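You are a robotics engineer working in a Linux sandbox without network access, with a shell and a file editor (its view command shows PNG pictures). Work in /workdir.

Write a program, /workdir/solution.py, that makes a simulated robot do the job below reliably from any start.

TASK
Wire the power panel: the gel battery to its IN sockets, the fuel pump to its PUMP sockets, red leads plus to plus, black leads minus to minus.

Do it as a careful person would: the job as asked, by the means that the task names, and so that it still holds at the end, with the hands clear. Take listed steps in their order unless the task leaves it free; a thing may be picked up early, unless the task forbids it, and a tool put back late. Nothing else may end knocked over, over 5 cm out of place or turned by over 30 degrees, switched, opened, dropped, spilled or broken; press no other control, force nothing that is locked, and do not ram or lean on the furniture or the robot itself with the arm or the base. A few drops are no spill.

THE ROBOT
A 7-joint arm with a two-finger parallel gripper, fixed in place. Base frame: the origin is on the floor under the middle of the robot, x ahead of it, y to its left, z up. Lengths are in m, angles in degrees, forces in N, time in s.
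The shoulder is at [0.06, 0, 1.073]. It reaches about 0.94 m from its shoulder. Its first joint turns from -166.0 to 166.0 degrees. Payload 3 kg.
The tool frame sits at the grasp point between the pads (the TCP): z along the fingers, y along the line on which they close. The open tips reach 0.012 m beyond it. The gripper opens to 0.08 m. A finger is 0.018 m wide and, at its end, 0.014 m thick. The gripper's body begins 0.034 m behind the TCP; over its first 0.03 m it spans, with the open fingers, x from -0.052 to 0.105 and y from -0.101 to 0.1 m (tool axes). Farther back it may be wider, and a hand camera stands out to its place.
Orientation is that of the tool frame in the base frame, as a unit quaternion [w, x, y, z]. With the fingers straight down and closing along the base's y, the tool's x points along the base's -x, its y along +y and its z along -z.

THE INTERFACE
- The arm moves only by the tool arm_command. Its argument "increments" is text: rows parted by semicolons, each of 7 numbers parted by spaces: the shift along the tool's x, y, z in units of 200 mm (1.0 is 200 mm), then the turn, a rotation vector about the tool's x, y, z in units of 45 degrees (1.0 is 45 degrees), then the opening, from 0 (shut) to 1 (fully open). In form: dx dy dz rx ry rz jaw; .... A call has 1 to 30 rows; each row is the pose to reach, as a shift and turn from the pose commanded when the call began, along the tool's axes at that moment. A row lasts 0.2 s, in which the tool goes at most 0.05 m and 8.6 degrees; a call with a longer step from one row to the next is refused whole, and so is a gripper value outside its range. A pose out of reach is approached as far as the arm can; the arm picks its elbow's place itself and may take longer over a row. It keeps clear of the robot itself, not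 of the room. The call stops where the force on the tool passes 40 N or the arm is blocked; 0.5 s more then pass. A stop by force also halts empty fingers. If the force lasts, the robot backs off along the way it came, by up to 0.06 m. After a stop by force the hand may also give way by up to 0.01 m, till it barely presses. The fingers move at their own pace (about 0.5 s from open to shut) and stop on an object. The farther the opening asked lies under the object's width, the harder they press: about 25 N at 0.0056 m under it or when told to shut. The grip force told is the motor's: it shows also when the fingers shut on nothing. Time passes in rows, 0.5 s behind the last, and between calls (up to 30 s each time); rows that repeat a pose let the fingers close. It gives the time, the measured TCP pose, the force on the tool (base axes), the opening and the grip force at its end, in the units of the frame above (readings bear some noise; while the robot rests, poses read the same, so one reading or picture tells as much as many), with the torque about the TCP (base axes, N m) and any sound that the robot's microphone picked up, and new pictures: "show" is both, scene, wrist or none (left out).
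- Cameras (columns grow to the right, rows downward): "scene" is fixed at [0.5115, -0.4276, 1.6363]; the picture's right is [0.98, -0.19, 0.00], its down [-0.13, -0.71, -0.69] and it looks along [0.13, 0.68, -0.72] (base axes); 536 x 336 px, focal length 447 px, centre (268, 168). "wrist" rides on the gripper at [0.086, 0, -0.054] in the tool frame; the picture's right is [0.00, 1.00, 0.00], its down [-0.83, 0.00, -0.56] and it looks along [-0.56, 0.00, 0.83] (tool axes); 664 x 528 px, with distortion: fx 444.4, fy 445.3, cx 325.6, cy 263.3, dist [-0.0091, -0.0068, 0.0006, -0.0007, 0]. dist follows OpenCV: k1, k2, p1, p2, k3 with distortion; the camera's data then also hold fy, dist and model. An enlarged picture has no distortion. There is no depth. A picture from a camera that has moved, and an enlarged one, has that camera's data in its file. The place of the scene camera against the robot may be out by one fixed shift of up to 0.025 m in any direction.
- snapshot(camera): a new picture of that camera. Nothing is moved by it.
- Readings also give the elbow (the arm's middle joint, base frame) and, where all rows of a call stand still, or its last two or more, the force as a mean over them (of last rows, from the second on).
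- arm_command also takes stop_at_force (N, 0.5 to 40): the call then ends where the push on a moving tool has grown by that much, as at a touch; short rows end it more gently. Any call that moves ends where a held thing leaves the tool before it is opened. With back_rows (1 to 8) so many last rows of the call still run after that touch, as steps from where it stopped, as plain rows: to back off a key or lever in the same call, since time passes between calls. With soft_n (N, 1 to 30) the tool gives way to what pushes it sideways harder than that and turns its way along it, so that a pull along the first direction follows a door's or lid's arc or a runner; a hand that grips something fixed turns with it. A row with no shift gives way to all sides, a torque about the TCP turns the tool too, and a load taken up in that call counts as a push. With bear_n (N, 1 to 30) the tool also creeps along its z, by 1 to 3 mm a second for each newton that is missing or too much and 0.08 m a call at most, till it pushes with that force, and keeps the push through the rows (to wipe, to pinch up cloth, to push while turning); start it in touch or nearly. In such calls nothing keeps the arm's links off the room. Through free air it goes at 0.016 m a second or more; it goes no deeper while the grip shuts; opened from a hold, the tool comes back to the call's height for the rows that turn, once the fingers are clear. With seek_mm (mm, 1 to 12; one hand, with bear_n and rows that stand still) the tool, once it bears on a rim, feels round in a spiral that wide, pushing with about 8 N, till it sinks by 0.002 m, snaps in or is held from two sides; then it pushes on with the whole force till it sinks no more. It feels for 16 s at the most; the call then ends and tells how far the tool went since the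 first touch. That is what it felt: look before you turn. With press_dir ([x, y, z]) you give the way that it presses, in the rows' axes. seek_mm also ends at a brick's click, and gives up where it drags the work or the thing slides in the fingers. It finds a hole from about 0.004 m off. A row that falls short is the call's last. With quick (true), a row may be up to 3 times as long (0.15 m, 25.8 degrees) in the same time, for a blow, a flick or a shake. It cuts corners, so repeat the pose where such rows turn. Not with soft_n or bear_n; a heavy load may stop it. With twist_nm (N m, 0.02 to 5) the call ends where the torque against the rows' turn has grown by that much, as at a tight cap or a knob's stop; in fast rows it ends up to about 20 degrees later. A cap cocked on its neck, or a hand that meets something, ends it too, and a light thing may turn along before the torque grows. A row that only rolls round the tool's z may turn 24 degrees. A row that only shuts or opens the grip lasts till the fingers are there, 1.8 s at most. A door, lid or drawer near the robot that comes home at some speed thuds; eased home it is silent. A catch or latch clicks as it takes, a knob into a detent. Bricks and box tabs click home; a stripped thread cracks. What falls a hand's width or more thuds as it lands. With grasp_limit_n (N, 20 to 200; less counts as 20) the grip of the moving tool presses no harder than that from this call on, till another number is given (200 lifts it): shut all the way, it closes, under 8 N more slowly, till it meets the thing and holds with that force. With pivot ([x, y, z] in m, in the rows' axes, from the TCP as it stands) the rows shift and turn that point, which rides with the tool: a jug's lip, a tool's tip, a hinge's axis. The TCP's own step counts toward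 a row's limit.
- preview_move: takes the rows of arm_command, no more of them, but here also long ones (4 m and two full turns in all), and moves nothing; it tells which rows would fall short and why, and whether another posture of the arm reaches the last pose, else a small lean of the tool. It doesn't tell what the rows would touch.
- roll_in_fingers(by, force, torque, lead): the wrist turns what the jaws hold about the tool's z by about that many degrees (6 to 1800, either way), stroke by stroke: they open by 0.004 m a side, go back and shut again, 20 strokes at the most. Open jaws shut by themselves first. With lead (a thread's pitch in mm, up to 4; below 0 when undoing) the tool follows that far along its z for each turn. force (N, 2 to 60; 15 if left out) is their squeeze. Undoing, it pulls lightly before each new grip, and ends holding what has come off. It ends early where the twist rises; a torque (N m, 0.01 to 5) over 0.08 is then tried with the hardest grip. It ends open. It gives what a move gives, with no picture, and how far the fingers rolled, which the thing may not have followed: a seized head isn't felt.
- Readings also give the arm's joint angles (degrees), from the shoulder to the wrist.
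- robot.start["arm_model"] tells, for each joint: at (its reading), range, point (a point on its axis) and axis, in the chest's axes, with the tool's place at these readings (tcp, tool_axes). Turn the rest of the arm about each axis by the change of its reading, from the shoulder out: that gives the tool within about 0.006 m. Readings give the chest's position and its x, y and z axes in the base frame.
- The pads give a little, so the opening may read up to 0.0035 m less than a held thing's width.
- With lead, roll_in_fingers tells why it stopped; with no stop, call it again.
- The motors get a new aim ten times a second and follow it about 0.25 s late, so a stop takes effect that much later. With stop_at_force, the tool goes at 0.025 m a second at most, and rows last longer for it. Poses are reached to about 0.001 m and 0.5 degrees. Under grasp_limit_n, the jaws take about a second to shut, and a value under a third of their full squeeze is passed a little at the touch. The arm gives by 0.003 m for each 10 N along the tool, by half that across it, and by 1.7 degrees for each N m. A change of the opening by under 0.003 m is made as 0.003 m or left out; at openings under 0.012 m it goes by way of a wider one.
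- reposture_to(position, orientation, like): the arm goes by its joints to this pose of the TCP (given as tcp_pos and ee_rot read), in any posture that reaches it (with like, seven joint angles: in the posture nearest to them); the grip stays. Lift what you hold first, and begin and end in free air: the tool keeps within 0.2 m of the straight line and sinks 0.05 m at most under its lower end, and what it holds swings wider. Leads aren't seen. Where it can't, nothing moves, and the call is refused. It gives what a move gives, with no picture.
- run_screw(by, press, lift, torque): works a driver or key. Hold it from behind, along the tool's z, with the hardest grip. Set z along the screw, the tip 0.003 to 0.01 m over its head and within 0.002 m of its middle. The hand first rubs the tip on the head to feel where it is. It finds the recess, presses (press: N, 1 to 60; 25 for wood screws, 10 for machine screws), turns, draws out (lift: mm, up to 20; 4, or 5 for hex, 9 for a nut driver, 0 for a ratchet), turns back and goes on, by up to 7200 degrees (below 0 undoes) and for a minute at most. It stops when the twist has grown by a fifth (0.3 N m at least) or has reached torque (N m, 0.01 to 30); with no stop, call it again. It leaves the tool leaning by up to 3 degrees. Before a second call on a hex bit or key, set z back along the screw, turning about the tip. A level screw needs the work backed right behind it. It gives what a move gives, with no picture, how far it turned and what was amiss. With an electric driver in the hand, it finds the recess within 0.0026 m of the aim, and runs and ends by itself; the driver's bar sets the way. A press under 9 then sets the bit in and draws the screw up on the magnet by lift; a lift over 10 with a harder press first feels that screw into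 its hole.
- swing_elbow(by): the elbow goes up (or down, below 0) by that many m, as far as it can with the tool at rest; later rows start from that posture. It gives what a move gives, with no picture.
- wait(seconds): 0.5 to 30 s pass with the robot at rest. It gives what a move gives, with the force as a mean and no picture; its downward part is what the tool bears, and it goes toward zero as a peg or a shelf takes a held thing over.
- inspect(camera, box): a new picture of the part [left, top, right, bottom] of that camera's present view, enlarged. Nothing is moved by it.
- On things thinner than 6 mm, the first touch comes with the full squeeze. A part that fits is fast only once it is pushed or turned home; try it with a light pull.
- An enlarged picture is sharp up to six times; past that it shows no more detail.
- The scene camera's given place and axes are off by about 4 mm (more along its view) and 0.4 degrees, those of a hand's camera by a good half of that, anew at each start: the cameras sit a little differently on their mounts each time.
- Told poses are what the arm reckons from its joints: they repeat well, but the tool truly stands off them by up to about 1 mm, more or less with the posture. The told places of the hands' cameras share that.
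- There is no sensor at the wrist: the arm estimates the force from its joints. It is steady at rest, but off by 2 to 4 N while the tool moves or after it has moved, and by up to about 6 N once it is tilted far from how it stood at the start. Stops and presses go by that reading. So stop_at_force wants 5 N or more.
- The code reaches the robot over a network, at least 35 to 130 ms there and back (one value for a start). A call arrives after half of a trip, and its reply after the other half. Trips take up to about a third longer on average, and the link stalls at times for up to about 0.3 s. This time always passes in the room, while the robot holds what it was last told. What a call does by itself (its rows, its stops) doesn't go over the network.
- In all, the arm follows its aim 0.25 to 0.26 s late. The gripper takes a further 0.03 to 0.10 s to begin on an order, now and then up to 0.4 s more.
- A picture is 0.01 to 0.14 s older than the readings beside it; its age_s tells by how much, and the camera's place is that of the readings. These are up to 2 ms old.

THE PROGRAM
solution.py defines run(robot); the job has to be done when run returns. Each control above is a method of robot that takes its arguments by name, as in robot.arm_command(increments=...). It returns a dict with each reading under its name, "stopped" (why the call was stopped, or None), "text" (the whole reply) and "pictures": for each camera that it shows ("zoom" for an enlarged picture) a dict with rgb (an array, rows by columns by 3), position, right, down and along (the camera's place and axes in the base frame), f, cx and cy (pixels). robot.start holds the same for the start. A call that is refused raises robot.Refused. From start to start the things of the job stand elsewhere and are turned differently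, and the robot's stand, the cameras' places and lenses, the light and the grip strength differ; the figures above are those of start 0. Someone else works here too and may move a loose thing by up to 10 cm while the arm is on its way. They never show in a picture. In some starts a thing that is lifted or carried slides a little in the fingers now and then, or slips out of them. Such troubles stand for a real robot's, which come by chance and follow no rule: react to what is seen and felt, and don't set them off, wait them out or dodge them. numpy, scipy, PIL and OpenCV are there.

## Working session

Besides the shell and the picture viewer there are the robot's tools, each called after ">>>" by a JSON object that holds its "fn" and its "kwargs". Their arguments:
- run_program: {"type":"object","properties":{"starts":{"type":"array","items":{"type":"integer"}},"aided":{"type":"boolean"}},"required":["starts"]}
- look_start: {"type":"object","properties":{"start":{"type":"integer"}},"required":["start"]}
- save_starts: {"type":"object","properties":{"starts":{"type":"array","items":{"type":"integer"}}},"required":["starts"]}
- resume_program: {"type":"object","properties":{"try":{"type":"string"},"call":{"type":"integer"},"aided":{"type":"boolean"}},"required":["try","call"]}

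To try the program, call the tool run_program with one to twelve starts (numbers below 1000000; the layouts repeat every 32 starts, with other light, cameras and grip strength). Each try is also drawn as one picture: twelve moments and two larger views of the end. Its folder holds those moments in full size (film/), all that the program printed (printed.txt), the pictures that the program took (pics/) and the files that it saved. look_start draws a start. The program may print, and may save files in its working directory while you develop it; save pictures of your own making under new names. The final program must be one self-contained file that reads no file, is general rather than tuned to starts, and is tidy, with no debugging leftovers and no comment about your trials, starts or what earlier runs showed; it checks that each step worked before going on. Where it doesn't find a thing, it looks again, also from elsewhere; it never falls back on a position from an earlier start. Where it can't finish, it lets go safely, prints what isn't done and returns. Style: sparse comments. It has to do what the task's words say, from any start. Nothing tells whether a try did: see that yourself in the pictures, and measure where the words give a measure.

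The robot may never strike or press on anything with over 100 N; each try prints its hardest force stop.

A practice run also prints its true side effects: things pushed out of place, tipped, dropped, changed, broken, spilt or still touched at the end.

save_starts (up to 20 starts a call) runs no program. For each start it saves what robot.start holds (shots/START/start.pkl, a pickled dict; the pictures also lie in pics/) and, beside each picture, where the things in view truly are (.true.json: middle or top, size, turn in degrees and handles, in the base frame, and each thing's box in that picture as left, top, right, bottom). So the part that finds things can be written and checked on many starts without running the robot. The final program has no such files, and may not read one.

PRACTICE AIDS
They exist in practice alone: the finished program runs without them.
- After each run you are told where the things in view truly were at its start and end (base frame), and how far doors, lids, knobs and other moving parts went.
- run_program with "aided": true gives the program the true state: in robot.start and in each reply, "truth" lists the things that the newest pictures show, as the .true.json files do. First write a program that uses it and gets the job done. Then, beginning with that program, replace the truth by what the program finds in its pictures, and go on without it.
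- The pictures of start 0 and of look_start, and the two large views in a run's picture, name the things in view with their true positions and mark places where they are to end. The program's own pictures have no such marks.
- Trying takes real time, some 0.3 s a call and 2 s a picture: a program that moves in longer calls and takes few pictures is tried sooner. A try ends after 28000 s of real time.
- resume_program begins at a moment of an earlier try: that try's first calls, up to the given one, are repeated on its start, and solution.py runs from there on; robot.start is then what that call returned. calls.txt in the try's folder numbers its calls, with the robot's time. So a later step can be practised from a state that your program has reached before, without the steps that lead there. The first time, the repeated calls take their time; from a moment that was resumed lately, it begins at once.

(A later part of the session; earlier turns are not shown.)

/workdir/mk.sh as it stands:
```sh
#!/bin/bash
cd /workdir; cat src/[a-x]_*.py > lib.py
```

```bash
cd /workdir && cat src/f_lead.py src/h_held.py
```

```text
CORD_LENGTH, CORD_WAVE = 0.264, -0.67
PAIRS = list(itertools.combinations(range(4), 2))


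def is_in(plugs):
    return plugs[..., 3] == SOCKET_HEIGHT


def socket_of(plug):
    return np.abs(SOCKET_X - plug[0]).argmin()


def cord_shapes(ends, count=32):
    """For each (left, right) pair of plugs, the cord that is bent least from its wavy U at rest."""
    tails = plug_axis(ends, [PLUG_TAIL])[:, :, 0]
    s, orders = (np.arange(count) + 0.5) / count, np.arange(1, 7)
    modes = np.sin(np.pi * np.outer(orders, s)) / orders[:, None]
    rest = ends[:, :1, 2] - np.pi / 2 + (np.pi + ends[:, 1:, 2] - ends[:, :1, 2]) * s + CORD_WAVE * np.sin(4 * np.pi * s)
    bend = np.zeros((len(ends), len(orders)))
    for _ in range(14):
        heading = rest + bend @ modes
        steps = np.stack([np.cos(heading), np.sin(heading)], 1) * CORD_LENGTH / count
        miss = tails[:, 1, :2] - tails[:, 0, :2] - steps.sum(-1)
        slope = np.stack([-steps[:, 1], steps[:, 0]], 1) @ modes.T
        pull = np.linalg.solve(slope @ slope.swapaxes(1, 2) + 1e-7 * np.eye(2), miss[..., None] + slope @ bend[..., None])
        bend += np.clip((slope.swapaxes(1, 2) @ pull)[..., 0] - bend, -0.5, 0.5)
    s = np.linspace(0, 1, count + 1)
    flat = np.pad(steps.cumsum(-1), ((0, 0), (0, 0), (1, 0))) + tails[:, 0, :2, None] + miss[..., None] * s
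    return np.concatenate([flat.swapaxes(1, 2), cord_heights(ends, s)[..., None]], -1)


def cord_heights(ends, s):
    """Height along cords: they stand out stiffly from a plug that is in its socket, and else lie on the bench."""
    lifts = [is_in(ends[..., end, None, :]) * np.interp(run, [0, 0.25, 0.62, 0.76], [0.045, 0.034, 0.021, 0])
             for end, run in enumerate((s, 1 - s))]
    return 0.003 + np.hypot(*lifts)


def resample(curve, count):
    run = np.r_[0, np.linalg.norm(np.diff(curve, axis=0), axis=1).cumsum()]
    return np.stack([np.interp(np.linspace(0, run[-1], count), run, values) for values in curve.T], -1), run[-1]


def sideways(curve):
    normal = np.cross(np.gradient(curve, axis=0), UP)
    return normal / (np.linalg.norm(normal, axis=1, keepdims=True) + 1e-9)


def cheapest_way(picture, colour, ends):
    """A first guess at a cord of any shape: the way from plug to plug that keeps best to cord-like pixels."""
    cost = 1.03 - picture.cord_map(colour)[::2, ::2]
    index = np.arange(cost.size).reshape(cost.shape)
    steps = [(0, 1), (1, 0), (1, 1), (1, -1)]
    source = np.tile(index[1:-1, 1:-1].ravel(), len(steps))
    target = np.concatenate([np.roll(index, np.negative(step), (0, 1))[1:-1, 1:-1].ravel() for step in steps])
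    weight = (cost.flat[source] + cost.flat[target]) * np.repeat(np.hypot(*np.transpose(steps)), len(source) // len(steps))
    pixels = np.clip(picture.view.pixels(plug_axis(ends, [PLUG_TAIL])[:, 0]) / 2, 1, np.array(cost.shape[::-1]) - 2)
    first, last = index[tuple(np.round(pixels).astype(int).T[::-1])]
    _, previous = dijkstra(sparse.csr_matrix((weight, (source, target)), (cost.size,) * 2), False, last, True)
    way = [first]
    while previous[way[-1]] >= 0:
        way.append(previous[way[-1]])
    way = resample(2.0 * np.transpose(np.unravel_index(way, cost.shape)[::-1]), 49)[0]
    way[1:-1] = ndimage.gaussian_filter1d(way, 1.0, axis=0, mode="nearest")[1:-1]
    return picture.view.on_plane(way, 2, cord_heights(ends, np.linspace(0, 1, len(way))))


def trace_cord(picture, colour, cord):
    """How well a cord near the guessed one shows in the picture, and its course."""
    for cell, reach, stiffness in ((0.0012, 34, 1.0), (0.0007, 14, 1.0), (0.0004, 10, 2.0)):
        normal, offsets = sideways(cord), np.arange(-reach, reach + 1) * cell
        points = cord[:, None] + offsets[:, None] * normal[:, None]
        gain = picture.cord_score(points, normal[:, None], colour)
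        swerve = stiffness * ((offsets[:, None] - offsets) / 0.0055) ** 2
        total, links = -swerve[reach] * 100, []
        for row in gain[1:]:
            links.append((total - swerve).argmax(1))
            total = (total - swerve).max(1) + row
        way = [reach]
        for link in links[::-1]:
            way.append(link[way[-1]])
        rows = np.arange(len(cord))
        cord, shown = points[rows, way[::-1]], gain[rows, way[::-1]]
        cord[1:-1] = ndimage.gaussian_filter1d(cord, 0.7, axis=0, mode="nearest")[1:-1]
        cord, length = resample(cord, len(cord))
    return float(shown.mean() - 4 * max(abs(length - CORD_LENGTH) - 0.012, 0)), cord


class Lead:
    """A lead as seen: its plugs from left to right, and the cord between them."""

    def __init__(self, colour, plugs, pictures):
        self.colour = colour
        self.plugs = np.array(sorted(plugs, key=lambda plug: socket_of(plug) % 2 - 0.5 if is_in(plug) else plug[0]))
        self.seated = is_in(self.plugs)
        guess = cord_shapes(self.plugs[None], 48)[0]
        self.picture = max(pictures, key=lambda picture: picture.view.sees(guess, 10).mean()
                           - np.linalg.norm(picture.view.eye[:2] - guess[:, :2].mean(0)))
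        self.score, self.cord = trace_cord(self.picture, colour, guess)
        if self.score < 0.8:
            score, cord = trace_cord(self.picture, colour, cheapest_way(self.picture, colour, self.plugs))
            if score - 0.1 > self.score:
                self.score, self.cord = score - 0.1, cord

    def unbroken(self, point, reach):
        """Whether a red lead shows without a gap near a point, so that no black one passes over it there."""
        line = resample(self.strand()[1:-1], 600)[0]
        lines = line + np.linspace(-0.005, 0.005, 11)[:, None, None] * sideways(line)
        red = (self.picture.view.sample(lines) @ [1, -0.5, -0.5]).max(0)[np.linalg.norm(line - point, axis=1) < reach]
        return red.min() > 0.7 * np.percentile(red, 70)

    def strand(self):
        """The lead from pin to pin, drawn on from each plug along the way to the boxes."""
        fronts = plug_axis(self.plugs, [PLUG_FRONT])[:, 0]
        return np.vstack([fronts[0] + [0, 1, 0], fronts[0], self.cord, fronts[1], fronts[1] + [0, 1, 0]])


def find_leads(pictures, colour, seated, recalled):
    """The two leads of a colour, the left one first, or None.

    `seated`: scores and poses of plugs in sockets. `recalled`: poses of plugs that may lie hidden under a cord.
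    """
    plugs = list(seated)
    sighted = [(score - 0.3 * np.linalg.norm(picture.view.eye[:2] - pose[:2]) - 0.3 * (pose[1] > -0.02), pose)
               for picture in pictures for score, pose in picture.plugs(colour)]
    for score, pose in sorted(sighted, key=lambda item: -item[0]):
        if len(plugs) < 7 + len(seated) // 2 and all(apart(pose, plug) > 0.0115 for _, plug in plugs[len(seated):]):
            plugs.append((score, pose))
    plugs += [(0.15, pose) for pose in recalled if all(np.linalg.norm((pose - plug) * [1, 1, 0.01, 1]) > 0.005 for _, plug in plugs)]
    leads, scores = {}, {}
    for i, j in itertools.combinations(range(len(plugs)), 2):
        ends = np.array([plugs[i][1], plugs[j][1]])
        if np.linalg.norm(np.diff(plug_axis(ends, [PLUG_TAIL]), axis=0)) < CORD_LENGTH + 0.005:
            lead = Lead(colour, ends, pictures)
            unlikely = lead.seated.all() and socket_of(ends[0]) // 2 != socket_of(ends[1]) // 2
            leads[i, j], scores[i, j] = lead, lead.score + plugs[i][0] + plugs[j][0] - unlikely
    distinct = [[apart(pose, other) > 0.0115 for _, other in plugs] for _, pose in plugs]
    choices = [(scores[a] + scores[b], a, b) for a, b in itertools.combinations(leads, 2)
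               if all(distinct[i][j] for i, j in itertools.combinations(a + b, 2))]
    if not choices:
        return None
    return sorted((leads[pair] for pair in max(choices)[1:]),
                  key=lambda lead: lead.plugs[:, 0].mean() + 10 * lead.plugs[lead.seated, 0].sum())


def crossings(first, second):
    """Where two leads cross: the steps along the first and along the second, and whether the first is on top."""
    a, b = first.strand(), second.strand()
    da, db, offset = np.diff(a, axis=0)[:, None], np.diff(b, axis=0)[None], b[None, :-1] - a[:-1, None]
    turn = np.cross(da, db)[..., 2] + 1e-15
    ta, tb = np.cross(offset, db)[..., 2] / turn, np.cross(offset, da)[..., 2] / turn
    for m, n in np.argwhere((ta >= 0) & (ta < 1) & (tb >= 0) & (tb < 1)):
        on_a, on_b = a[m] + ta[m, n] * da[m, 0], b[n] + tb[m, n] * db[0, n]
        reach = 0.008 + 0.6 * abs(on_a[2] - on_b[2])
        if m in (0, len(a) - 2) or n in (0, len(b) - 2):
            on_top = m in (0, len(a) - 2)
        elif first.colour == second.colour:
            on_top = on_a[2] > on_b[2]
        else:
            on_top = first.unbroken(on_a, reach) if first.colour == "red" else not second.unbroken(on_b, reach)
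        yield m + ta[m, n], n + tb[m, n], on_top


def end_marks(crossed, fronts):
    """Whole numbers for the four plugs of two leads that tell how these are tangled (a Fox colouring).

    A cord keeps its number until it passes under another, whose number is the mean of its old and new one.
    """
    unders = [[crossing[k] for crossing in crossed if crossing[2] == k] for k in (0, 1)]
    size = len(crossed) + 2

    def piece(k, step):
        return k * (len(unders[0]) + 1) + sum(under < step for under in unders[k])

    rules = np.zeros((len(crossed), size))
    for rule, crossing in zip(rules, crossed):
        k = int(crossing[2])
        np.add.at(rule, [piece(k, crossing[k]), piece(k, crossing[k]) + 1, piece(1 - k, crossing[1 - k])], [1, 1, -2])
    marks = np.array([0] + [round((-1) ** k * np.linalg.det(np.delete(rules, [0, k], 1))) for k in range(1, size)])
    order = np.argsort(fronts)
    steps = np.diff(marks[[0, len(unders[0]), len(unders[0]) + 1, -1]][order][:3])
    u, v = steps // max(np.gcd(*steps), 1)
    return np.array([0, u, u + v, v])[np.argsort(order)]


def twist(marks, i, j):
    """0 for two leads that are clear of each other, 1 if they cross once, more if they are hooked together."""
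    return np.ptp(np.concatenate([marks[..., 2 * i:2 * i + 2, j], marks[..., 2 * j:2 * j + 2, i]], -1), axis=-1) - 1


def carry_over(marks, p, passed):
    """Bring marks up to date after plug p was carried over the plugs that are flagged in `passed`."""
    own = marks[..., p // 2]
    marks[..., p // 2] = np.where(passed, 2 * np.repeat(marks[..., p, :], 2, -1) - own, own)


class Tangle:
    """How the leads are tangled: each plug's mark against each other lead, and 1 or -1 as a lead lies on or under another.

    A hook hardly shows where cords touch without a clean crossing; there, one that is known from `before` counts.
    """

    def __init__(self, leads, before=None, moved=None):
        self.fronts = np.concatenate([plug_axis(lead.plugs, [PLUG_FRONT])[:, 0, 0] for lead in leads])
        self.marks, self.layers, self.crossed = np.zeros((8, 4), int), np.zeros((4, 4), int), {}
        known, swapped = before.after(moved, self.fronts) if before else (self.marks, np.ones((8, 8), bool))
        for i, j in PAIRS:
            plugs, against = [2 * i, 2 * i + 1, 2 * j, 2 * j + 1], [j, j, i, i]
            crossed = self.crossed[i, j] = list(crossings(leads[i], leads[j]))
            self.marks[plugs, against] = end_marks(crossed, self.fronts[plugs])
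            touching = np.sum(cdist(*(resample(leads[k].cord[:, :2], 264)[0] for k in (i, j))).min(1) < 0.0055)
            doubtful = touching > 16 * len(crossed) and twist(known, i, j) > twist(self.marks, i, j)
            if (doubtful or touching and COLOURS[i] == COLOURS[j]) and not swapped[np.ix_(plugs, plugs)].any():
                self.marks[plugs, against] = known[plugs, against]
            if twist(self.marks, i, j) == 1:
                self.layers[i, j] = 1 if self.marks[2 * i, j] == self.marks[2 * i + 1, j] else -1
            elif twist(self.marks, i, j) == 0 and crossed:
                self.layers[i, j] = 1 if crossed[0][2] else -1
        self.layers -= self.layers.T

    def after(self, moved, fronts):
        """The marks after one plug was moved, and which other plugs have changed places besides."""
        swapped = (self.fronts[:, None] < self.fronts) != (fronts[:, None] < fronts)
        marks = self.marks.copy()
        if moved is not None:
            carry_over(marks, moved, swapped[moved])
            others = np.arange(8) != moved ^ 1
            swapped[moved, others] = swapped[others, moved] = False
        return marks, swapped

    def knot(self, leads, stalled):
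        """Two leads that swapping plugs won't part, the one that is nearer to its sockets first; or None."""
        done, knots = [lead.seated.all() for lead in leads], []
        for i, j in PAIRS:
            turns, crossed = twist(self.marks, i, j), len(self.crossed[i, j])
            bearable = 2 if i // 2 == j // 2 else 0 if done[i] or done[j] else 1
            if (turns > bearable or stalled and crossed) and not (done[i] and done[j]):
                knots.append((turns - bearable, crossed, i, j))
        ways = [np.abs(lead.plugs[:, 0] - sockets).mean() - lead.seated.sum() for lead, sockets in zip(leads, SOCKET_X.reshape(4, 2))]
        return sorted(max(knots)[2:], key=ways.__getitem__) if knots else None


def edge_maps(rgb, angles):
    """How sharply a picture changes across lines of each direction."""
    log = blur(np.log(rgb + 8), 1.5)
    gx, gy = cv2.Sobel(log, cv2.CV_32F, 1, 0), cv2.Sobel(log, cv2.CV_32F, 0, 1)
    maps = []
    for cos, sin in zip(np.cos(angles), np.sin(angles)):
        step = np.maximum(np.linalg.norm(gx * cos + gy * sin, axis=-1) - np.linalg.norm(gy * cos - gx * sin, axis=-1), 0)
        strength = step / (step + 0.25)
        maps.append(blur(strength, 1.2) - blur(strength, 5))
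    return np.array(maps)


def held_plug(view, tcp):
    """Tip and pitch of the plug in the fingers, from the edges of its rear face, its cone and its front."""
    maps = edge_maps(view.rgb, np.radians(np.arange(0, 180, 20)))
    arc, run = np.radians(np.linspace(-20, 200, 23)), np.linspace(-0.003, 0.003, 23)[:, None]
    ring, ups, rights = np.c_[np.cos(arc), 0 * arc, np.sin(arc)], UP + 0 * run, RIGHT + 0 * run
    normals = np.array([ring, ups, rights, -rights, ring, ups])
    edges = normals * np.array([0.0043, 0.0048, 0.0048, 0.0048, 0.0027, PLUG_HALF_WIDTH])[:, None, None]
    edges += [0 * ring, run * RIGHT, run * UP, run * UP, 0 * ring - [0, 0.01, 0], run * RIGHT + [0, 0.025, 0]]
    slants = np.round(np.degrees(np.arctan2(normals[..., 2], -normals[..., 0])) / 20).astype(int) % len(maps)
    level = np.array([0, PLUG_REAR + GRIP_BACK, PLUG_HALF_WIDTH - GRIP_HEIGHT])

    def scores(poses, parts):
        turns = Rotation.from_rotvec(poses[:, 3:] * RIGHT).as_matrix()
        points = tcp + level + poses[:, None, None, :3] + np.einsum("nij,pkj->npki", turns, edges[:parts])
        columns, rows = np.moveaxis(np.clip(np.round(view.pixels(points)).astype(int), 0, np.array(maps.shape[:0:-1]) - 1), -1, 0)
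        strength = maps[slants[:parts], rows, columns].mean(-1)
        strength[:, 5:] = np.where(rows[:, -1:, 11] - rows[:, 1:2, 11] > 0.36 * (rows[:, 1:2, 11] - rows[:, 2:3, 11]), strength[:, 5:], 0.1)
        # A plug that lay nose down was gripped with its rear end higher.
        unlikely = 8 * np.maximum(-0.026 * poses[:, 3] - poses[:, 2] - 0.002, 0)
        return np.average(strength, 1, [3, 1, 0.5, 0.5, 1.5, 1][:parts]) - unlikely

    poses = grid(np.arange(-10, 11) * 0.0002, np.arange(-3, 2) * 0.0025, np.arange(-20, 56) * 0.0002, [0])
    faces = poses[np.argsort(-scores(poses, 4))[:8]]
    poses = (faces[:, None] + grid([0], [0], np.arange(-1, 2) * 0.00015, np.radians(np.arange(-24, 13, 0.25)))).reshape(-1, 4)
    pose = poses[scores(poses, 6).argmax()]
    sight = tcp + level + pose[:3] - view.eye
    rear = view.eye + sight * (1 - pose[1] / sight[1])
    return rear + (PLUG_TIP - PLUG_REAR) * np.array([0, np.cos(pose[3]), np.sin(pose[3])]), pose[3]
```

```bash
cd /workdir && cat src/g_plan.py; cat dev.py lg.sh lg2.sh
```

```text
HAND_TILT = np.radians(21)
GRIP_BACK, FINGER, FINGER_DROP = 0.0145, 0.014, 0.0144
GRIP_HEIGHT, HIGH_GRIP_HEIGHT, CORD_GRIP_HEIGHT = 0.0165, 0.0195, 0.014
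LAY_Y, BENCH_EDGE_Y = -0.062, -0.19
MOVE_COST = 0.7
HAND_POINTS = np.vstack([
    grid([-0.03, -0.01, 0.01, 0.03], np.linspace(-0.103, 0.103, 21), [-0.034, -0.06, -0.09]),
    grid([-0.052], [-0.03, 0, 0.03], [-0.042, -0.078]),
    grid([0.065, 0.085, 0.105], np.linspace(-0.024, 0.024, 5), [-0.048, -0.09]),
    grid([-0.009, 0.009], [-0.027, -0.013, 0.013, 0.027], [0.012, -0.01]),
])


def hand_axes(yaw=0.0, tilt=HAND_TILT):
    """Tool axes in the fixture frame: fingers down and leant forward by `tilt`, camera behind them."""
    s, c = np.sin(tilt), np.cos(tilt)
    return turn_z(yaw) @ np.array([[0, -1, 0], [-c, 0, s], [-s, 0, -c]])


def hand_hits(grip):
    """Whether the hand at a grip (x, y, yaw, height, gap) would hit the boxes, and a plug in each socket."""
    x, y, z = (grip[[0, 1, 3]] + HAND_POINTS @ hand_axes(grip[2]).T).T
    boxes = (np.abs(x) < 0.308) & (y > -0.003) & (z < 0.112) | (np.abs(x) < 0.328) & (y > -0.011) & (z < 0.011)
    plugs = (np.abs(x - SOCKET_X[:, None]) < 0.012) & (y > -0.031) & (y < 0) & (np.abs(z - SOCKET_HEIGHT) < 0.008)
    return boxes.any(), plugs.any(1)


def body_grips(plugs, skew=0.0, height=GRIP_HEIGHT):
    """Grips on the bodies of plugs, with the hand turned against them by `skew`."""
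    x, y, _ = np.moveaxis(plug_axis(plugs, [-GRIP_BACK])[..., 0, :], -1, 0)
    gap = 2 * PLUG_HALF_WIDTH / np.cos(skew) + 0.018 * np.abs(np.tan(skew)) + 0.01
    return np.stack(np.broadcast_arrays(x, y, plugs[..., 2] + skew, height, gap), -1)


def grip_choices(lead, end):
    """Grips on a plug's body or on the cord behind it, their costs, and which are firm enough to plug it in."""
    skews, heights = grid(np.radians([0, -8, 8, -16, 16, -24, 24]), [GRIP_HEIGHT, HIGH_GRIP_HEIGHT]).T
    grips, costs = list(body_grips(lead.plugs[end], skews, heights)), list(2 * skews ** 2 + 0.3 * (heights > GRIP_HEIGHT))
    cord = resample(lead.cord[::1 - 2 * end], 33)[0]
    for k, skew in itertools.product((1, 2, 4, 6), (0, -0.5, 0.5)):
        dx, dy, _ = cord[k - 1] - cord[k + 1]
        grips.append([*cord[k, :2], np.arctan2(-dx, dy) + skew, CORD_GRIP_HEIGHT, 0.018 + 0.012 * abs(skew)])
        costs.append(2 + 0.2 * k + abs(skew) + 4 * (cord[k, 1] < BENCH_EDGE_Y) + 4 * (cord[k, 2] > 0.005))
    grips, costs = np.array(grips), np.array(costs)
    backward = np.abs(wrap(grips[:, 2])) > np.radians(95)
    grips[:, 2] = wrap(grips[:, 2] + np.pi * backward)
    return grips, costs, (grips[:, 3] == GRIP_HEIGHT) & ~backward


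def laying_grip(grip, plug, spot):
    """Where a grip has to go to bring its plug to a spot, or as near to that as the hand can."""
    if grip[3] > CORD_GRIP_HEIGHT and abs(wrap(grip[2] - plug[2])) < 0.5:
        return body_grips(spot, 0.0, grip[3])
    yaw = np.clip(grip[2] + wrap(spot[2] - plug[2]), -1.4, 1.4)
    grip = np.r_[spot[:2] + turn_z(yaw - grip[2])[:2, :2] @ (grip[:2] - plug[:2]), yaw, grip[3:]]
    while hand_hits(grip)[0] or hand_hits(grip)[1].any():
        grip[1] -= 0.005
    return grip


def spot_before(plug):
    return np.array([plug[0], LAY_Y, 0, PLUG_HALF_WIDTH])


def lead_points(ends, cords):
    """Points along whole leads, as (x, y, height, radius)."""
    bodies = plug_axis(ends, [0.018, 0.009, 0.001, -0.008, -0.017, -0.026])
    points = np.concatenate([bodies[:, 0], cords, bodies[:, 1, ::-1]], 1)
    radii = np.array([0.002, 0.002, 0.006, 0.006, 0.006, 0.004])
    radii = np.r_[radii, np.full(cords.shape[1], 0.002), radii[::-1]]
    return np.concatenate([points, radii[:, None] + 0 * points[..., :1]], -1)


def offsets_from(poses, points):
    dx, dy, yaw = points[..., 0] - poses[..., :1], points[..., 1] - poses[..., 1:2], poses[..., 2:3]
    return dx * np.cos(yaw) + dy * np.sin(yaw), dy * np.cos(yaw) - dx * np.sin(yaw)


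def snag_risk(grips, points, margin):
    """Cost of what lies or hangs where the fingers come down."""
    across, along = offsets_from(grips, points)
    height, radius = points[..., 2], points[..., 3]
    along = along + (height - GRIP_HEIGHT) * np.tan(HAND_TILT)
    depth = radius + np.minimum(grips[..., 4:] / 2 + FINGER - np.abs(across), 0.011 - np.abs(along))
    raised = ramp(height, 0.008, 0.016)
    weight = np.where(radius > 0.003, 12, 2.2 + 1.8 * raised) * ramp(height + radius + FINGER_DROP - grips[..., 3:4], -0.001, 0.004)
    return (weight * (0.25 * ramp(depth, -margin - 0.008 * raised, 0) ** 2 + 0.75 * ramp(depth, -0.002, 0.005))).max(-1)


def hook_risk(plugs, points):
    """Cost of raised cords above a plug's pin and body."""
    across, along = offsets_from(plugs, points)
    depth = np.minimum(0.008 - np.abs(across), 0.021 - np.abs(along))
    return (0.8 * ramp(points[..., 2], 0.008, 0.016) * ramp(depth, -0.012, -0.002)).max(-1)


def way_in(grip, plug, points):
    """Where beside a grip to come down and go up, so that no raised cord gets between the fingers or onto the pin."""
    raised = np.vstack([points[points[:, 2] > 0.012], [9, 9, 0, 0]])
    shifts = grid(np.arange(-4, 5) * 0.012, np.arange(-4, 1) * 0.012, [0]) @ turn_z(grip[2]).T
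    grips, plugs = grip + np.pad(shifts, ((0, 0), (0, 2))), plug[:3] + shifts
    costs = snag_risk(grips, raised, 0.004) + 3 * hook_risk(plugs, raised) + 15 * np.linalg.norm(shifts, axis=1)
    return shifts[np.argmin(costs + [50 * hand_hits(other)[0] for other in grips])]


def footprints(points, reach):
    """One row for each set of points: the cells of the bench that they cover, widened by `reach` cells."""
    cells = np.clip(np.round(points[..., :2] / 0.007).astype(int) + 100, 1, 198) @ [200, 1]
    cells = (cells[..., None] + grid(*[np.arange(-reach, reach + 1)] * 2) @ [200, 1]).reshape(len(points), -1)
    return sparse.csr_matrix((np.ones(cells.size), cells.ravel(), np.arange(len(cells) + 1) * cells.shape[1]), (len(cells), 200 ** 2))


def all_twists(marks):
    return np.stack([twist(marks, i, j) for i, j in PAIRS], -1)


def best_of_kinds(costs, kinds, count):
    """The cheapest entries, thinned so that no kind crowds out the others."""
    order = np.lexsort((costs, kinds))
    rank = np.arange(len(order)) - np.searchsorted(kinds[order], kinds[order])
    return order[np.argsort(costs[order] + 2 * np.log1p(rank))[:count]]


class Planner:
    """Beam search for an order of moves that lifts no lead from under another and leaves none hooked together.

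    A move puts one plug in its socket or lays it down on one of a row of spots; it is taken out of its
    socket again only to unhook its lead. Each plug's places are numbered: where it is now, the spots, its
    socket. A state holds the eight places. `tried` lists for each plug the grips and goals that were
    tried on it where it lies now.
    """

    def __init__(self, leads, tangle, tried):
        spots = grid(np.arange(-0.38, 0.37, 0.02), [LAY_Y], [0], [PLUG_HALF_WIDTH])
        self.plugs = plugs = np.concatenate([lead.plugs for lead in leads])
        self.places = np.array([[plug, *spots, [x, SEATED_Y, 0, SOCKET_HEIGHT]] for plug, x in zip(plugs, SOCKET_X)])
        self.home = len(spots) + 1
        self.start = np.where(is_in(plugs), self.home, 0)[None]
        self.marks, self.layers = tangle.marks[None].astype(np.int16), tangle.layers[None].astype(np.int8)
        self.points = lead_points(plugs.reshape(4, 2, 4), np.array([resample(lead.cord, 33)[0] for lead in leads]))
        self.fronts = plug_axis(self.places, [PLUG_FRONT])[..., 0, 0]
        self.grips, self.grip_costs, self.firm = map(np.array, zip(*(grip_choices(leads[p // 2], p % 2) for p in range(8))))
        hits = [[hand_hits(grip) for grip in grips] for grips in self.grips]
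        self.grip_costs += [[50 * boxes for boxes, _ in row] for row in hits]
        self.blocked = 12.0 * np.array([[seated for _, seated in row] for row in hits])
        size = self.home + 1
        self.repeats = np.zeros((8, size))
        for p in range(8):
            for choice, goal in tried[p]:
                self.grip_costs[p, choice] += 0.5
                self.repeats[p] += 0.5 * (np.linalg.norm(self.places[p] - goal, axis=1) < 0.025)
        self.number = np.zeros((4, size, size), int)
        self.strain = np.full((4, 2, size, size), np.inf)
        self.spot_risk = np.zeros((4, size, size, 8, size), np.float32)
        self.grip_risk = np.zeros((4, size, size) + self.grip_costs.shape, np.float32)
        halves = [points[:, part] for points in map(self.tabulate, range(4), leads) for part in (np.s_[:24], np.s_[-24:])]
        narrow, wide = ([footprints(half, reach) for half in halves] for reach in (0, 1))
        self.touch = {(p, q): (narrow[p] @ wide[q].T).toarray() > 0 for p, q in itertools.permutations(range(8), 2)}
        self.to_go = np.array([self.cost_alone(i) for i in range(4)])

    def tabulate(self, i, lead):
        """For each way in which a lead may lie: the cost of getting it so, how it hinders each plug, and its points."""
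        a, b = grid(*[np.arange(self.home + 1)] * 2).T
        ends = np.stack([self.places[2 * i, a], self.places[2 * i + 1, b]], 1)
        span = np.diff(plug_axis(ends, [-0.015])[:, :, 0, :2], axis=1)[:, 0]
        gap, length = span[:, 0], np.linalg.norm(span, axis=1)
        now = (a == self.start[0, 2 * i]) & (b == self.start[0, 2 * i + 1])
        keep = (gap > 0.03) & (length < 0.225) | now
        a, b, ends, gap, length, now = (values[keep] for values in (a, b, ends, gap, length, now))
        self.number[i, a, b] = np.arange(len(a))
        for end, (own, other) in enumerate(((a, b), (b, a))):
            limit = np.where(other == self.home, 0.16, 0.148)
            self.strain[i, end, a, b] = (np.maximum(length - limit, 0) / 0.025) ** 2 + (np.maximum(0.08 - gap, 0) / 0.028) ** 2
            # A loose plug turns outward as the cord is stretched, and inward as it is squeezed.
            swing = 7 * (gap - np.where(own == 0, gap[now], 0.115)) * (own != self.home)
            ends[:, end, 2] += (1 - 2 * end) * np.clip(swing, -0.5, 0.7)
        cords = cord_shapes(ends)
        cords[now] = resample(lead.cord, cords.shape[1])[0]
        points = lead_points(ends, cords)
        spots = self.places[0, 1:-1, None]
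        on_spots = (snag_risk(body_grips(spots), points, 0.016) + hook_risk(spots, points)).T
        for p in range(8):
            others = points
            if p // 2 == i:
                own, others = ((a, points[:, 19:]), (b, points[:, :-19]))[p % 2]
                self.spot_risk[i, a, b, p, own] = snag_risk(body_grips(ends[:, p % 2]), others, 0.008) * (own != self.home)
            else:
                self.spot_risk[i, a, b, p, 1:-1] = on_spots
            self.grip_risk[i, a, b, p] = (snag_risk(self.grips[p, :, None], others, 0.006) + hook_risk(self.places[p, 0], others)).T
        return points

    def cost_alone(self, i):
        """Cost of plugging in one lead from each way in which it may lie, if there were no others."""
        a, b = np.indices(self.strain.shape[2:])
        cost = np.full(a.shape, 99.0)
        for _ in range(12):
            cost[-1, -1] = 0
            for end, own in enumerate((a, b)):
                p = 2 * i + end
                grips, spot = self.grip_costs[p] + self.grip_risk[i, :, :, p], self.spot_risk[i, a, b, p, own]
                after = cost + self.strain[i, end]
                lay = np.where(own == 0, grips.min(-1), spot) + np.delete(after, [0, -1], end).min(end, keepdims=True)
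                plug_in = np.where(own == 0, (grips + 99 * ~self.firm[p]).min(-1), spot) + after.take([-1], end)
                cost = np.minimum(cost, np.where(own == self.home, 99, MOVE_COST + np.minimum(lay, plug_in)))
        return cost

    def grip_table(self, states, p):
        """Cost of each grip on a plug that hasn't been moved yet."""
        return (self.grip_costs[p] + (states == self.home) @ self.blocked[p].T
                + sum(self.grip_risk[i, states[:, 2 * i], states[:, 2 * i + 1], p] for i in range(4)))

    def hindrance(self, states, p, firm=False):
        cost = sum(self.spot_risk[i, states[:, 2 * i], states[:, 2 * i + 1], p, states[:, p]] for i in range(4))
        unmoved = states[:, p] == 0
        cost[unmoved] = (self.grip_table(states[unmoved], p) + 99 * firm * ~self.firm[p]).min(1)
        return cost

    def contact(self, states, p, j):
        """Whether the half of a lead that ends in plug p touches each half of lead j."""
        own, other = (self.number[i, states[:, 2 * i], states[:, 2 * i + 1]] for i in (p // 2, j))
        return np.stack([self.touch[p, q][own, other] for q in (2 * j, 2 * j + 1)], 1)

    def burden(self, states, layers, p):
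        """Cost of lifting a plug while other leads lie on its own: its cord may scoop up their loose plugs."""
        cost = np.zeros(len(states))
        for j in set(range(4)) - {p // 2}:
            under, same_side = np.flatnonzero(layers[:, p // 2, j] < 0), p // 4 == j // 2
            scooping = np.where(states[under, 2 * j:2 * j + 2] == self.home, 1.5 if same_side else 8, 6)
            near, far = self.contact(states[under], p, j), self.contact(states[under], p ^ 1, j)
            cost[under] += np.maximum(near * scooping, far * (0.5 if same_side else 3)).max(1)
        return cost

    def moves(self, states, marks, layers, p):
        """Where one plug can go from each state: the parent's number, the new state, marks and layers, and the cost."""
        i, end = divmod(p, 2)
        strain = self.strain[i, 0].T[states[:, p + 1]] if end == 0 else self.strain[i, 1][states[:, p - 1]]
        twists = {j: twist(marks, i, j) for j in range(4) if j != i}
        seated = states[:, p] == self.home
        side_done = (states[:, i // 2 * 4:][:, :4] == self.home).all(1)
        hooked = np.any([twists[j] > (i // 2 == j // 2) for j in twists], 0) & ~side_done
        allowed = np.isfinite(strain) & (hooked | ~seated)[:, None]
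        allowed[:, 0] = allowed[seated, -1] = False
        parent, place = np.nonzero(allowed)
        plugged = place == self.home
        cost = (MOVE_COST + 4 * seated + self.burden(states, layers, p))[parent] + strain[parent, place]
        cost += np.where(plugged, self.hindrance(states, p, True)[parent], self.hindrance(states, p)[parent])
        fronts, after = self.fronts[np.arange(8), states][parent], self.fronts[p, place]
        new, marks, layers, way = states[parent], marks[parent], layers[parent], np.abs(after - fronts[:, p])
        cost += self.repeats[p, place] * (new[:, p] == 0)
        new[:, p] = place
        cost += way + 0.7 * self.hindrance(new, p)
        carry_over(marks, p, (fronts < fronts[:, p, None]) != (fronts < after[:, None]))
        for j in twists:
            before, left = twists[j][parent], twist(marks, i, j)
            stays_under = (layers[:, i, j] < 0) & self.contact(states, p ^ 1, j).any(1)[parent]
            under = np.where(left == 1, marks[:, 2 * i, j] != marks[:, 2 * i + 1, j], stays_under)
            layers[:, i, j] = (1 - 2 * under) * (left < 2)
            layers[:, j, i] = -layers[:, i, j]
            # Hooked leads drag each other along, and a cord follows its plug over another one only if it goes well past it.
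            cost += (before > 1) * (left >= before) * (2 + 15 * way)
            narrow = 1 - ramp(np.abs(after[:, None] - fronts[:, 2 * j:2 * j + 2]).min(1), 0.02, 0.07)
            cost += 2 * narrow * (left != before) * ((i // 2 != j // 2) | (before > 1))
            if i // 2 != j // 2:
                cost += 2 * plugged * (left > 0) + self.contact(new, p, j).any(1) * (0.5 + 3 * plugged)
        return parent, new, marks, layers, cost

    def estimate(self, states, twists):
        """Cost still to come, apart from hindrances; in a finished state, the cost of what is left tangled."""
        total = sum(self.to_go[i, states[:, 2 * i], states[:, 2 * i + 1]] for i in range(4))
        done = (states == self.home).reshape(-1, 4, 2).all(-1)
        for (i, j), turns in zip(PAIRS, twists.T):
            if i // 2 == j // 2:
                total += 3 * np.maximum(turns - 1, 0)
            else:
                total += np.maximum(3 * turns, 7 * turns - 4) + 30 * turns * (done[:, i] & done[:, j])
        return total

    def outlook(self, states, layers):
        """A guess at what the hindrances to the loose plugs will cost."""
        return sum(0.8 * np.minimum(self.hindrance(states, p, True) + self.burden(states, layers, p), 4)
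                   * (states[:, p] != self.home) for p in range(8))

    def plan(self, width=1500):
        """The cheapest moves found, each as a plug's number and its new pose."""
        states, marks, layers = self.start, self.marks, self.layers
        costs, routes = np.zeros(1), np.zeros((1, 0, 2), int)
        self.cost, best_route, nearest = np.inf, [], np.inf
        mix = np.random.default_rng(0).integers(1, 2 ** 40, 30)
        while len(states) and routes.shape[1] < 32:
            options = [self.moves(states, marks, layers, p) for p in range(8)]
            moved = np.concatenate([np.full(len(option[0]), p) for p, option in enumerate(options)])
            parent, states, marks, layers, extra = map(np.concatenate, zip(*options))
            twists = all_twists(marks)
            costs, to_come = costs[parent] + extra + 0.5 * (twists > 1).any(1), self.estimate(states, twists)
            totals = costs + to_come
            kinds = np.c_[(states == self.home).reshape(-1, 4, 2).sum(-1), twists[:, 1:5], twists[:, [0, 5]] > 1] @ mix[:10]
            order = np.flatnonzero(totals < self.cost)
            order = order[best_of_kinds(totals[order], kinds[order], 8 * width)]
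            keys = np.c_[states[order], twists[order], layers[order].reshape(-1, 16)] @ mix
            order = order[np.unique(keys, return_index=True)[1]]
            outlook = totals[order] + self.outlook(states[order], layers[order])
            order = order[best_of_kinds(outlook, kinds[order], width)]
            states, marks, layers, costs, to_come = (values[order] for values in (states, marks, layers, costs, to_come))
            step = np.c_[moved[order], states[np.arange(len(order)), moved[order]]]
            routes = np.concatenate([routes[parent[order]], step[:, None]], 1)
            finished = np.where((states == self.home).all(1), costs + to_come, np.inf)
            promise = to_come + 0.2 * costs
            if finished.min(initial=np.inf) < self.cost:
                self.cost, best_route = finished.min(), routes[finished.argmin()]
            elif self.cost == np.inf and promise.min(initial=np.inf) < nearest:
                nearest, best_route = promise.min(), routes[promise.argmin()]
        return [(p, self.places[p, place]) for p, place in best_route]

    def best_grip(self, p, firm):
        return int(np.argmin(self.grip_table(self.start, p)[0] + 99 * firm * ~self.firm[p]))

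    def spare_spot(self, p):
        """The best spot for a plug that has to be laid down."""
        _, states, marks, _, costs = self.moves(self.start, self.marks, self.layers, p)
        costs = np.where(states[:, p] < self.home, costs + self.estimate(states, all_twists(marks)), np.inf)
        return self.places[p, states[costs.argmin(), p]] if np.isfinite(costs).any() else spot_before(self.plugs[p])

    def anchoring_move(self, i):
        """The next move that plugs a lead in, whatever it drags along."""
        gaps = SOCKET_X[2 * i:2 * i + 2] - self.plugs[2 * i:2 * i + 2, 0][::-1]
        costs = {p: self.hindrance(self.start, p, True)[0] + (max(0.08 - gap, 0) / 0.04) ** 2
                 for p, gap in zip((2 * i, 2 * i + 1), gaps * [-1, 1]) if not is_in(self.plugs[p])}
        p = min(costs, key=costs.get)
        return p, self.places[p, -1] if self.hindrance(self.start, p, True)[0] < 8 else self.spare_spot(p)

    def drawing_move(self, i, anchor):
        """The plug by which to draw a lead out of one that is plugged in, where to lay it, and how far to draw it first."""
        way = 1 if anchor < 2 else -1
        p, turning_x = 2 * i + (way > 0), SOCKET_X[2 * anchor + (way > 0)] + 0.39 * way
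        costs = sum(self.spot_risk[j, self.start[0, 2 * j], self.start[0, 2 * j + 1], p, 1:-1] for j in range(4) if j != i)
        spot = 1 + np.argmin(costs + ((self.places[p, 1:-1, 0] - turning_x + 0.14 * way) / 0.06) ** 4)
        return p, self.places[p, spot], np.array([turning_x, -0.09, -0.6 * way, PLUG_HALF_WIDTH])
import pickle,glob,re,time
from lib import *
from PIL import Image
np.set_printoptions(precision=3,suppress=True,linewidth=200)
def datas(pat='007'):
    for f in sorted(glob.glob(f'runs/{pat}_start*/data.pkl'),key=lambda f:int(re.findall(r'start(\d+)',f)[0])):
        yield int(re.findall(r'start(\d+)',f)[0]),pickle.load(open(f,'rb'))
def u8(a): return np.ascontiguousarray(np.clip(a,0,255).astype(np.uint8))
def lab(im,t):
    im=u8(im); cv2.putText(im,str(t),(3,16),0,0.55,(0,255,0),1); return im
def sheet(ims,cols,name='v/a.png'):
    ims=[u8(i if i.ndim==3 else np.dstack([i]*3)) for i in ims]
    h=max(i.shape[0] for i in ims); w=max(i.shape[1] for i in ims)
    ims=[np.pad(i,((0,h-i.shape[0]),(0,w-i.shape[1]),(0,0))) for i in ims]
    while len(ims)%cols: ims.append(ims[0]*0)
    Image.fromarray(np.vstack([np.hstack(ims[i:i+cols]) for i in range(0,len(ims),cols)])).save(name)
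def toolframe(rep): return Frame(rep['tcp_pos'],Rotation.from_quat(np.roll(rep['ee_rot'],-1)).as_matrix())
def fyaw(fr): return np.arctan2(fr.axes[1,0],fr.axes[0,0])
def prep(D):
    sh=D['shots']; S=camera_shift([View(sh[f's{i}']['pic'],toolframe(sh[f's{i}']['reply'])) for i in range(3)],0.08)
    fr=Frame(D['frame'][0],turn_z(D['frame'][1])); fr=refine_fixture(fr,[View(sh[f's{i}']['pic'],fr,S) for i in range(3)])
    return S,fr
def truth_plugs(D,fr):
    T={}
    for s in D['shots'].values():
        for t in s['truth']:
            if 'plug' in t['name']: T[tuple(t['centre'])]=t
    P=[]
    for t in T.values():
        c=fr.local(t['centre']); yaw=(np.radians(t['yaw'])-fyaw(fr)+np.pi)%(2*np.pi)-np.pi
        P.append((t['name'].split()[0],np.array([c[0],c[1],yaw])))
    return sorted(P,key=lambda p:p[1][0])
def prep(D):
    sh=D['shots']; ns=[n for n in sh if n[0]=='s']; S=camera_shift([View(sh[n]['pic'],toolframe(sh[n]['reply'])) for n in ns],0.08)
    fr=Frame(D['frame'][0],turn_z(D['frame'][1])); fr=refine_fixture(fr,[View(sh[n]['pic'],fr,S) for n in ns])
    return S,fr
def top(v,x0,x1,y0,y1,cell,z=0.003,image=None):
    xs,ys=np.arange(x0,x1,cell),np.arange(y1,y0,-cell)
    return np.swapaxes(v.sample(grid(xs,ys,[z]).reshape(len(xs),len(ys),3),image),0,1)
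def draw(leads,pics,cell=0.001,x0=-0.42,x1=0.46):
    xs,ys=np.arange(x0,x1,cell),np.arange(0.03,-0.27,-cell); G=grid(xs,ys,[0.003]).reshape(len(xs),len(ys),3)
    k=np.argmin([abs(G[...,0]-p.view.eye[0]) for p in pics],0)
    im=u8(np.swapaxes(sum(p.view.sample(G)*(k==i)[...,None] for i,p in enumerate(pics)),0,1))
    px=lambda p:np.round(np.c_[(p[:,0]-x0)/cell,(0.03-p[:,1])/cell]).astype(np.int32)
    for i,l in enumerate(leads):
        c=[(255,255,0),(0,255,0),(255,0,255),(0,255,255)][i%4]
        cv2.polylines(im,[px(l.strand()[1:-1])],False,c,1)
    return im
def show_plan(plan): return ' '.join(f"{'rb'[p//2%2]}{p//2}{'LR'[p%2]}"+('!' if q[3]>0.01 else f"@{q[0]*100:.0f}") for p,q in plan)
def step(run,k):
    D=pickle.load(open(f'runs/{run}/step{k:02d}.pkl','rb')); D['fr']=Frame(*D['frame'])
    for p in D['pics']: p['view']=View(p['pic'],D['fr'],D['shift'])
    D['survey']=[p for p in D['pics'] if p['pos'][2]>0.24 and not p['tag']]
    return D
def tplugs(D,pics=None):
    T={}
    for p in pics or D['survey']:
        for t in p['truth'] or []:
            if 'plug' in t['name']:
                c=D['fr'].local(t['centre'])
                if all(np.linalg.norm(c-k)>0.004 for k in T): T[tuple(c)]=(t['name'].split()[0],np.array([c[0],c[1],wrap(np.radians(t['yaw'])-fyaw(D['fr'])),c[2]]),t['tilt'])
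    return sorted(T.values(),key=lambda t:t[1][0])
def annotated(D,i):
    p=D['survey'][i]; im=u8(p['pic']['rgb']).copy()
    for k,l in enumerate(D['leads'] or []):
        for q in np.round(p['view'].pixels(l['cord'][::2])).astype(int): cv2.circle(im,tuple(map(int,q)),1,[(255,255,0),(0,255,0),(0,0,255),(0,255,255)][k],-1)
    return im[::-1,::-1]
def three(run,k):
    D=step(run,k); o=np.argsort([p['pos'][0] for p in D['survey']])
    return [lab(annotated(D,i)[60:480],f'{run} {k}') for i in o]
def seated_of(D,colour): return [(0.8,np.array([D['sockets'][p,0],SEATED_Y,0,SOCKET_HEIGHT])) for p in np.flatnonzero(D['filled']) if COLOURS[p//2]==colour]
def leads_of(D):
    B=[BenchPicture(p['view']) for p in D['survey']]; r,b=[find_leads(B,c,seated_of(D,c),[]) for c in ('red','black')]
    L=[r[0],b[0],r[1],b[1]] if r and b else None
    D['leads']=L and [dict(cord=l.cord,plugs=l.plugs) for l in L]; return L
def tv(run,k,x0=-0.36,x1=0.36,cell=0.0008,y0=-0.22,ann=True):
    D=step(run,k); V=[p['view'] for p in D['survey'][:3]]
    xs,ys=np.arange(x0,x1,cell),np.arange(0.02,y0,-cell); G=grid(xs,ys,[0.003]).reshape(len(xs),len(ys),3)
    n=np.argmin([abs(G[...,0]-v.eye[0]) for v in V],0)
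    im=u8(1.3*np.swapaxes(sum(v.sample(G)*(n==i)[...,None] for i,v in enumerate(V)),0,1))
    for i,l in enumerate(D['leads'] or [] if ann else []):
        for q in l['cord'][::2]:
            v=min(V,key=lambda v:abs(q[0]-v.eye[0])); q=v.on_plane(v.pixels(q),2,0.003)
            cv2.circle(im,(int((q[0]-x0)/cell),int((0.02-q[1])/cell)),1,[(255,255,0),(0,255,0),(0,0,255),(0,255,255)][i],-1)
    return lab(im,f'{run[4:]} {k}')
def saved_leads(D):
    B=[BenchPicture(p['view']) for p in D['survey']]
    return [Lead(COLOURS[i],list(l['plugs']),B) for i,l in enumerate(D['leads'])]
def explain(P,pl):
    st,pa,la=P.start,P.marks,P.layers; out=[]
    for p,q in pl:
        _,ns,npa,nl,c=P.moves(st,pa,la,p); k=[k for k in range(len(ns)) if np.allclose(P.places[p,ns[k,p]],q)][0]
        h=P.hindrance(st,p,q[3]>0.01)[0]; st,pa,la=ns[k:k+1],npa[k:k+1],nl[k:k+1]; out.append(f'{show_plan([(p,q)])}({c[k]:.1f}'+(f' h{h:.1f}' if h>0.3 else '')+(' T'+''.join(map(str,all_twists(pa)[0])) if all_twists(pa).max()>1 else '')+')')
    return ' '.join(out)
import json
def loadpic(f):
    p=json.load(open(f[:-4]+'.json')); p['rgb']=np.array(Image.open(f).convert('RGB')); return p
def runpics(run,kind='wrist'): return [loadpic(f) for f in sorted(glob.glob(f'runs/{run}/pics/*_{kind}.png'))]
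def final_surveys(run):
    fr,_=find_fixture(View(runpics(run,'scene')[0])); W=runpics(run)[1:]
    fr=refine_fixture(fr,[View(w,fr) for w in W[:2]]); V=[View(w,fr) for w in W]
    out=[];cur=[]
    for v in V[6:]:
        if v.axes[2,2]<-0.95 and v.eye[2]>0.27: cur.append(v)
        elif cur: out.append(cur); cur=[]
    if cur: out.append(cur)
    return fr,out
def tview(V,x0=-0.42,x1=0.42,cell=0.0012,y0=-0.24,name=''):
    V=V[:3]; xs,ys=np.arange(x0,x1,cell),np.arange(0.02,y0,-cell); G=grid(xs,ys,[0.003]).reshape(len(xs),len(ys),3)
    n=np.argmin([abs(G[...,0]-v.eye[0]) for v in V],0)
    return lab(u8(1.3*np.swapaxes(sum(v.sample(G)*(n==i)[...,None] for i,v in enumerate(V)),0,1)),name)
#!/bin/bash
# lg.sh run from to : compact log
awk -v a=$2 -v b=$3 '/^STEP/{k=$2} k>=a && k<=b' runs/$1/log.txt | grep -v -e '^  down' -e KEYS -e '^sockets' | sed -E 's/ c[0-9]+ t[0-9]+//; s/ +/ /g; s/\[ /[/g; s/\. / /g; s/\.\]/]/g' | sed -E 's/^ plan (([^ ]+ ){1,4}).*/ plan \1/' | cut -c1-170
#!/bin/bash
./lg.sh $1 $2 $3 | grep -e STEP -e plan -e STOP -e hover | sed -E 's/^ hover.* o[0-9.]+ /  g/; s/\[[-0-9. ]*\] $//; s/^ plan (([^ ]+ ?){1,3}).*/ \1/; s/^ STOP.*stopped in row [0-9]+: (.{24}).*/STOP \1/; s/ \[-?0 -?0\]//' | tr '\n' ' ' | sed 's/STEP /\n/g' | sed -E 's/ \([01]\.[0-9]+\)//g; s/ c[0-9]+//; s/in-[3-7]/in/g; s/ +/ /g' | tr -d "'" | cut -c1-220; echo
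```

```bash
cd /workdir && ./mk.sh && cat lib.py devrun.py > solution.py && cp -r src src_019 && ls runs | sed 's/_.*//' | uniq -c | tail -8
```

```text
      2 012
     12 013
     12 014
      1 015
      1 016
      1 017
      1 018
      1 019
```

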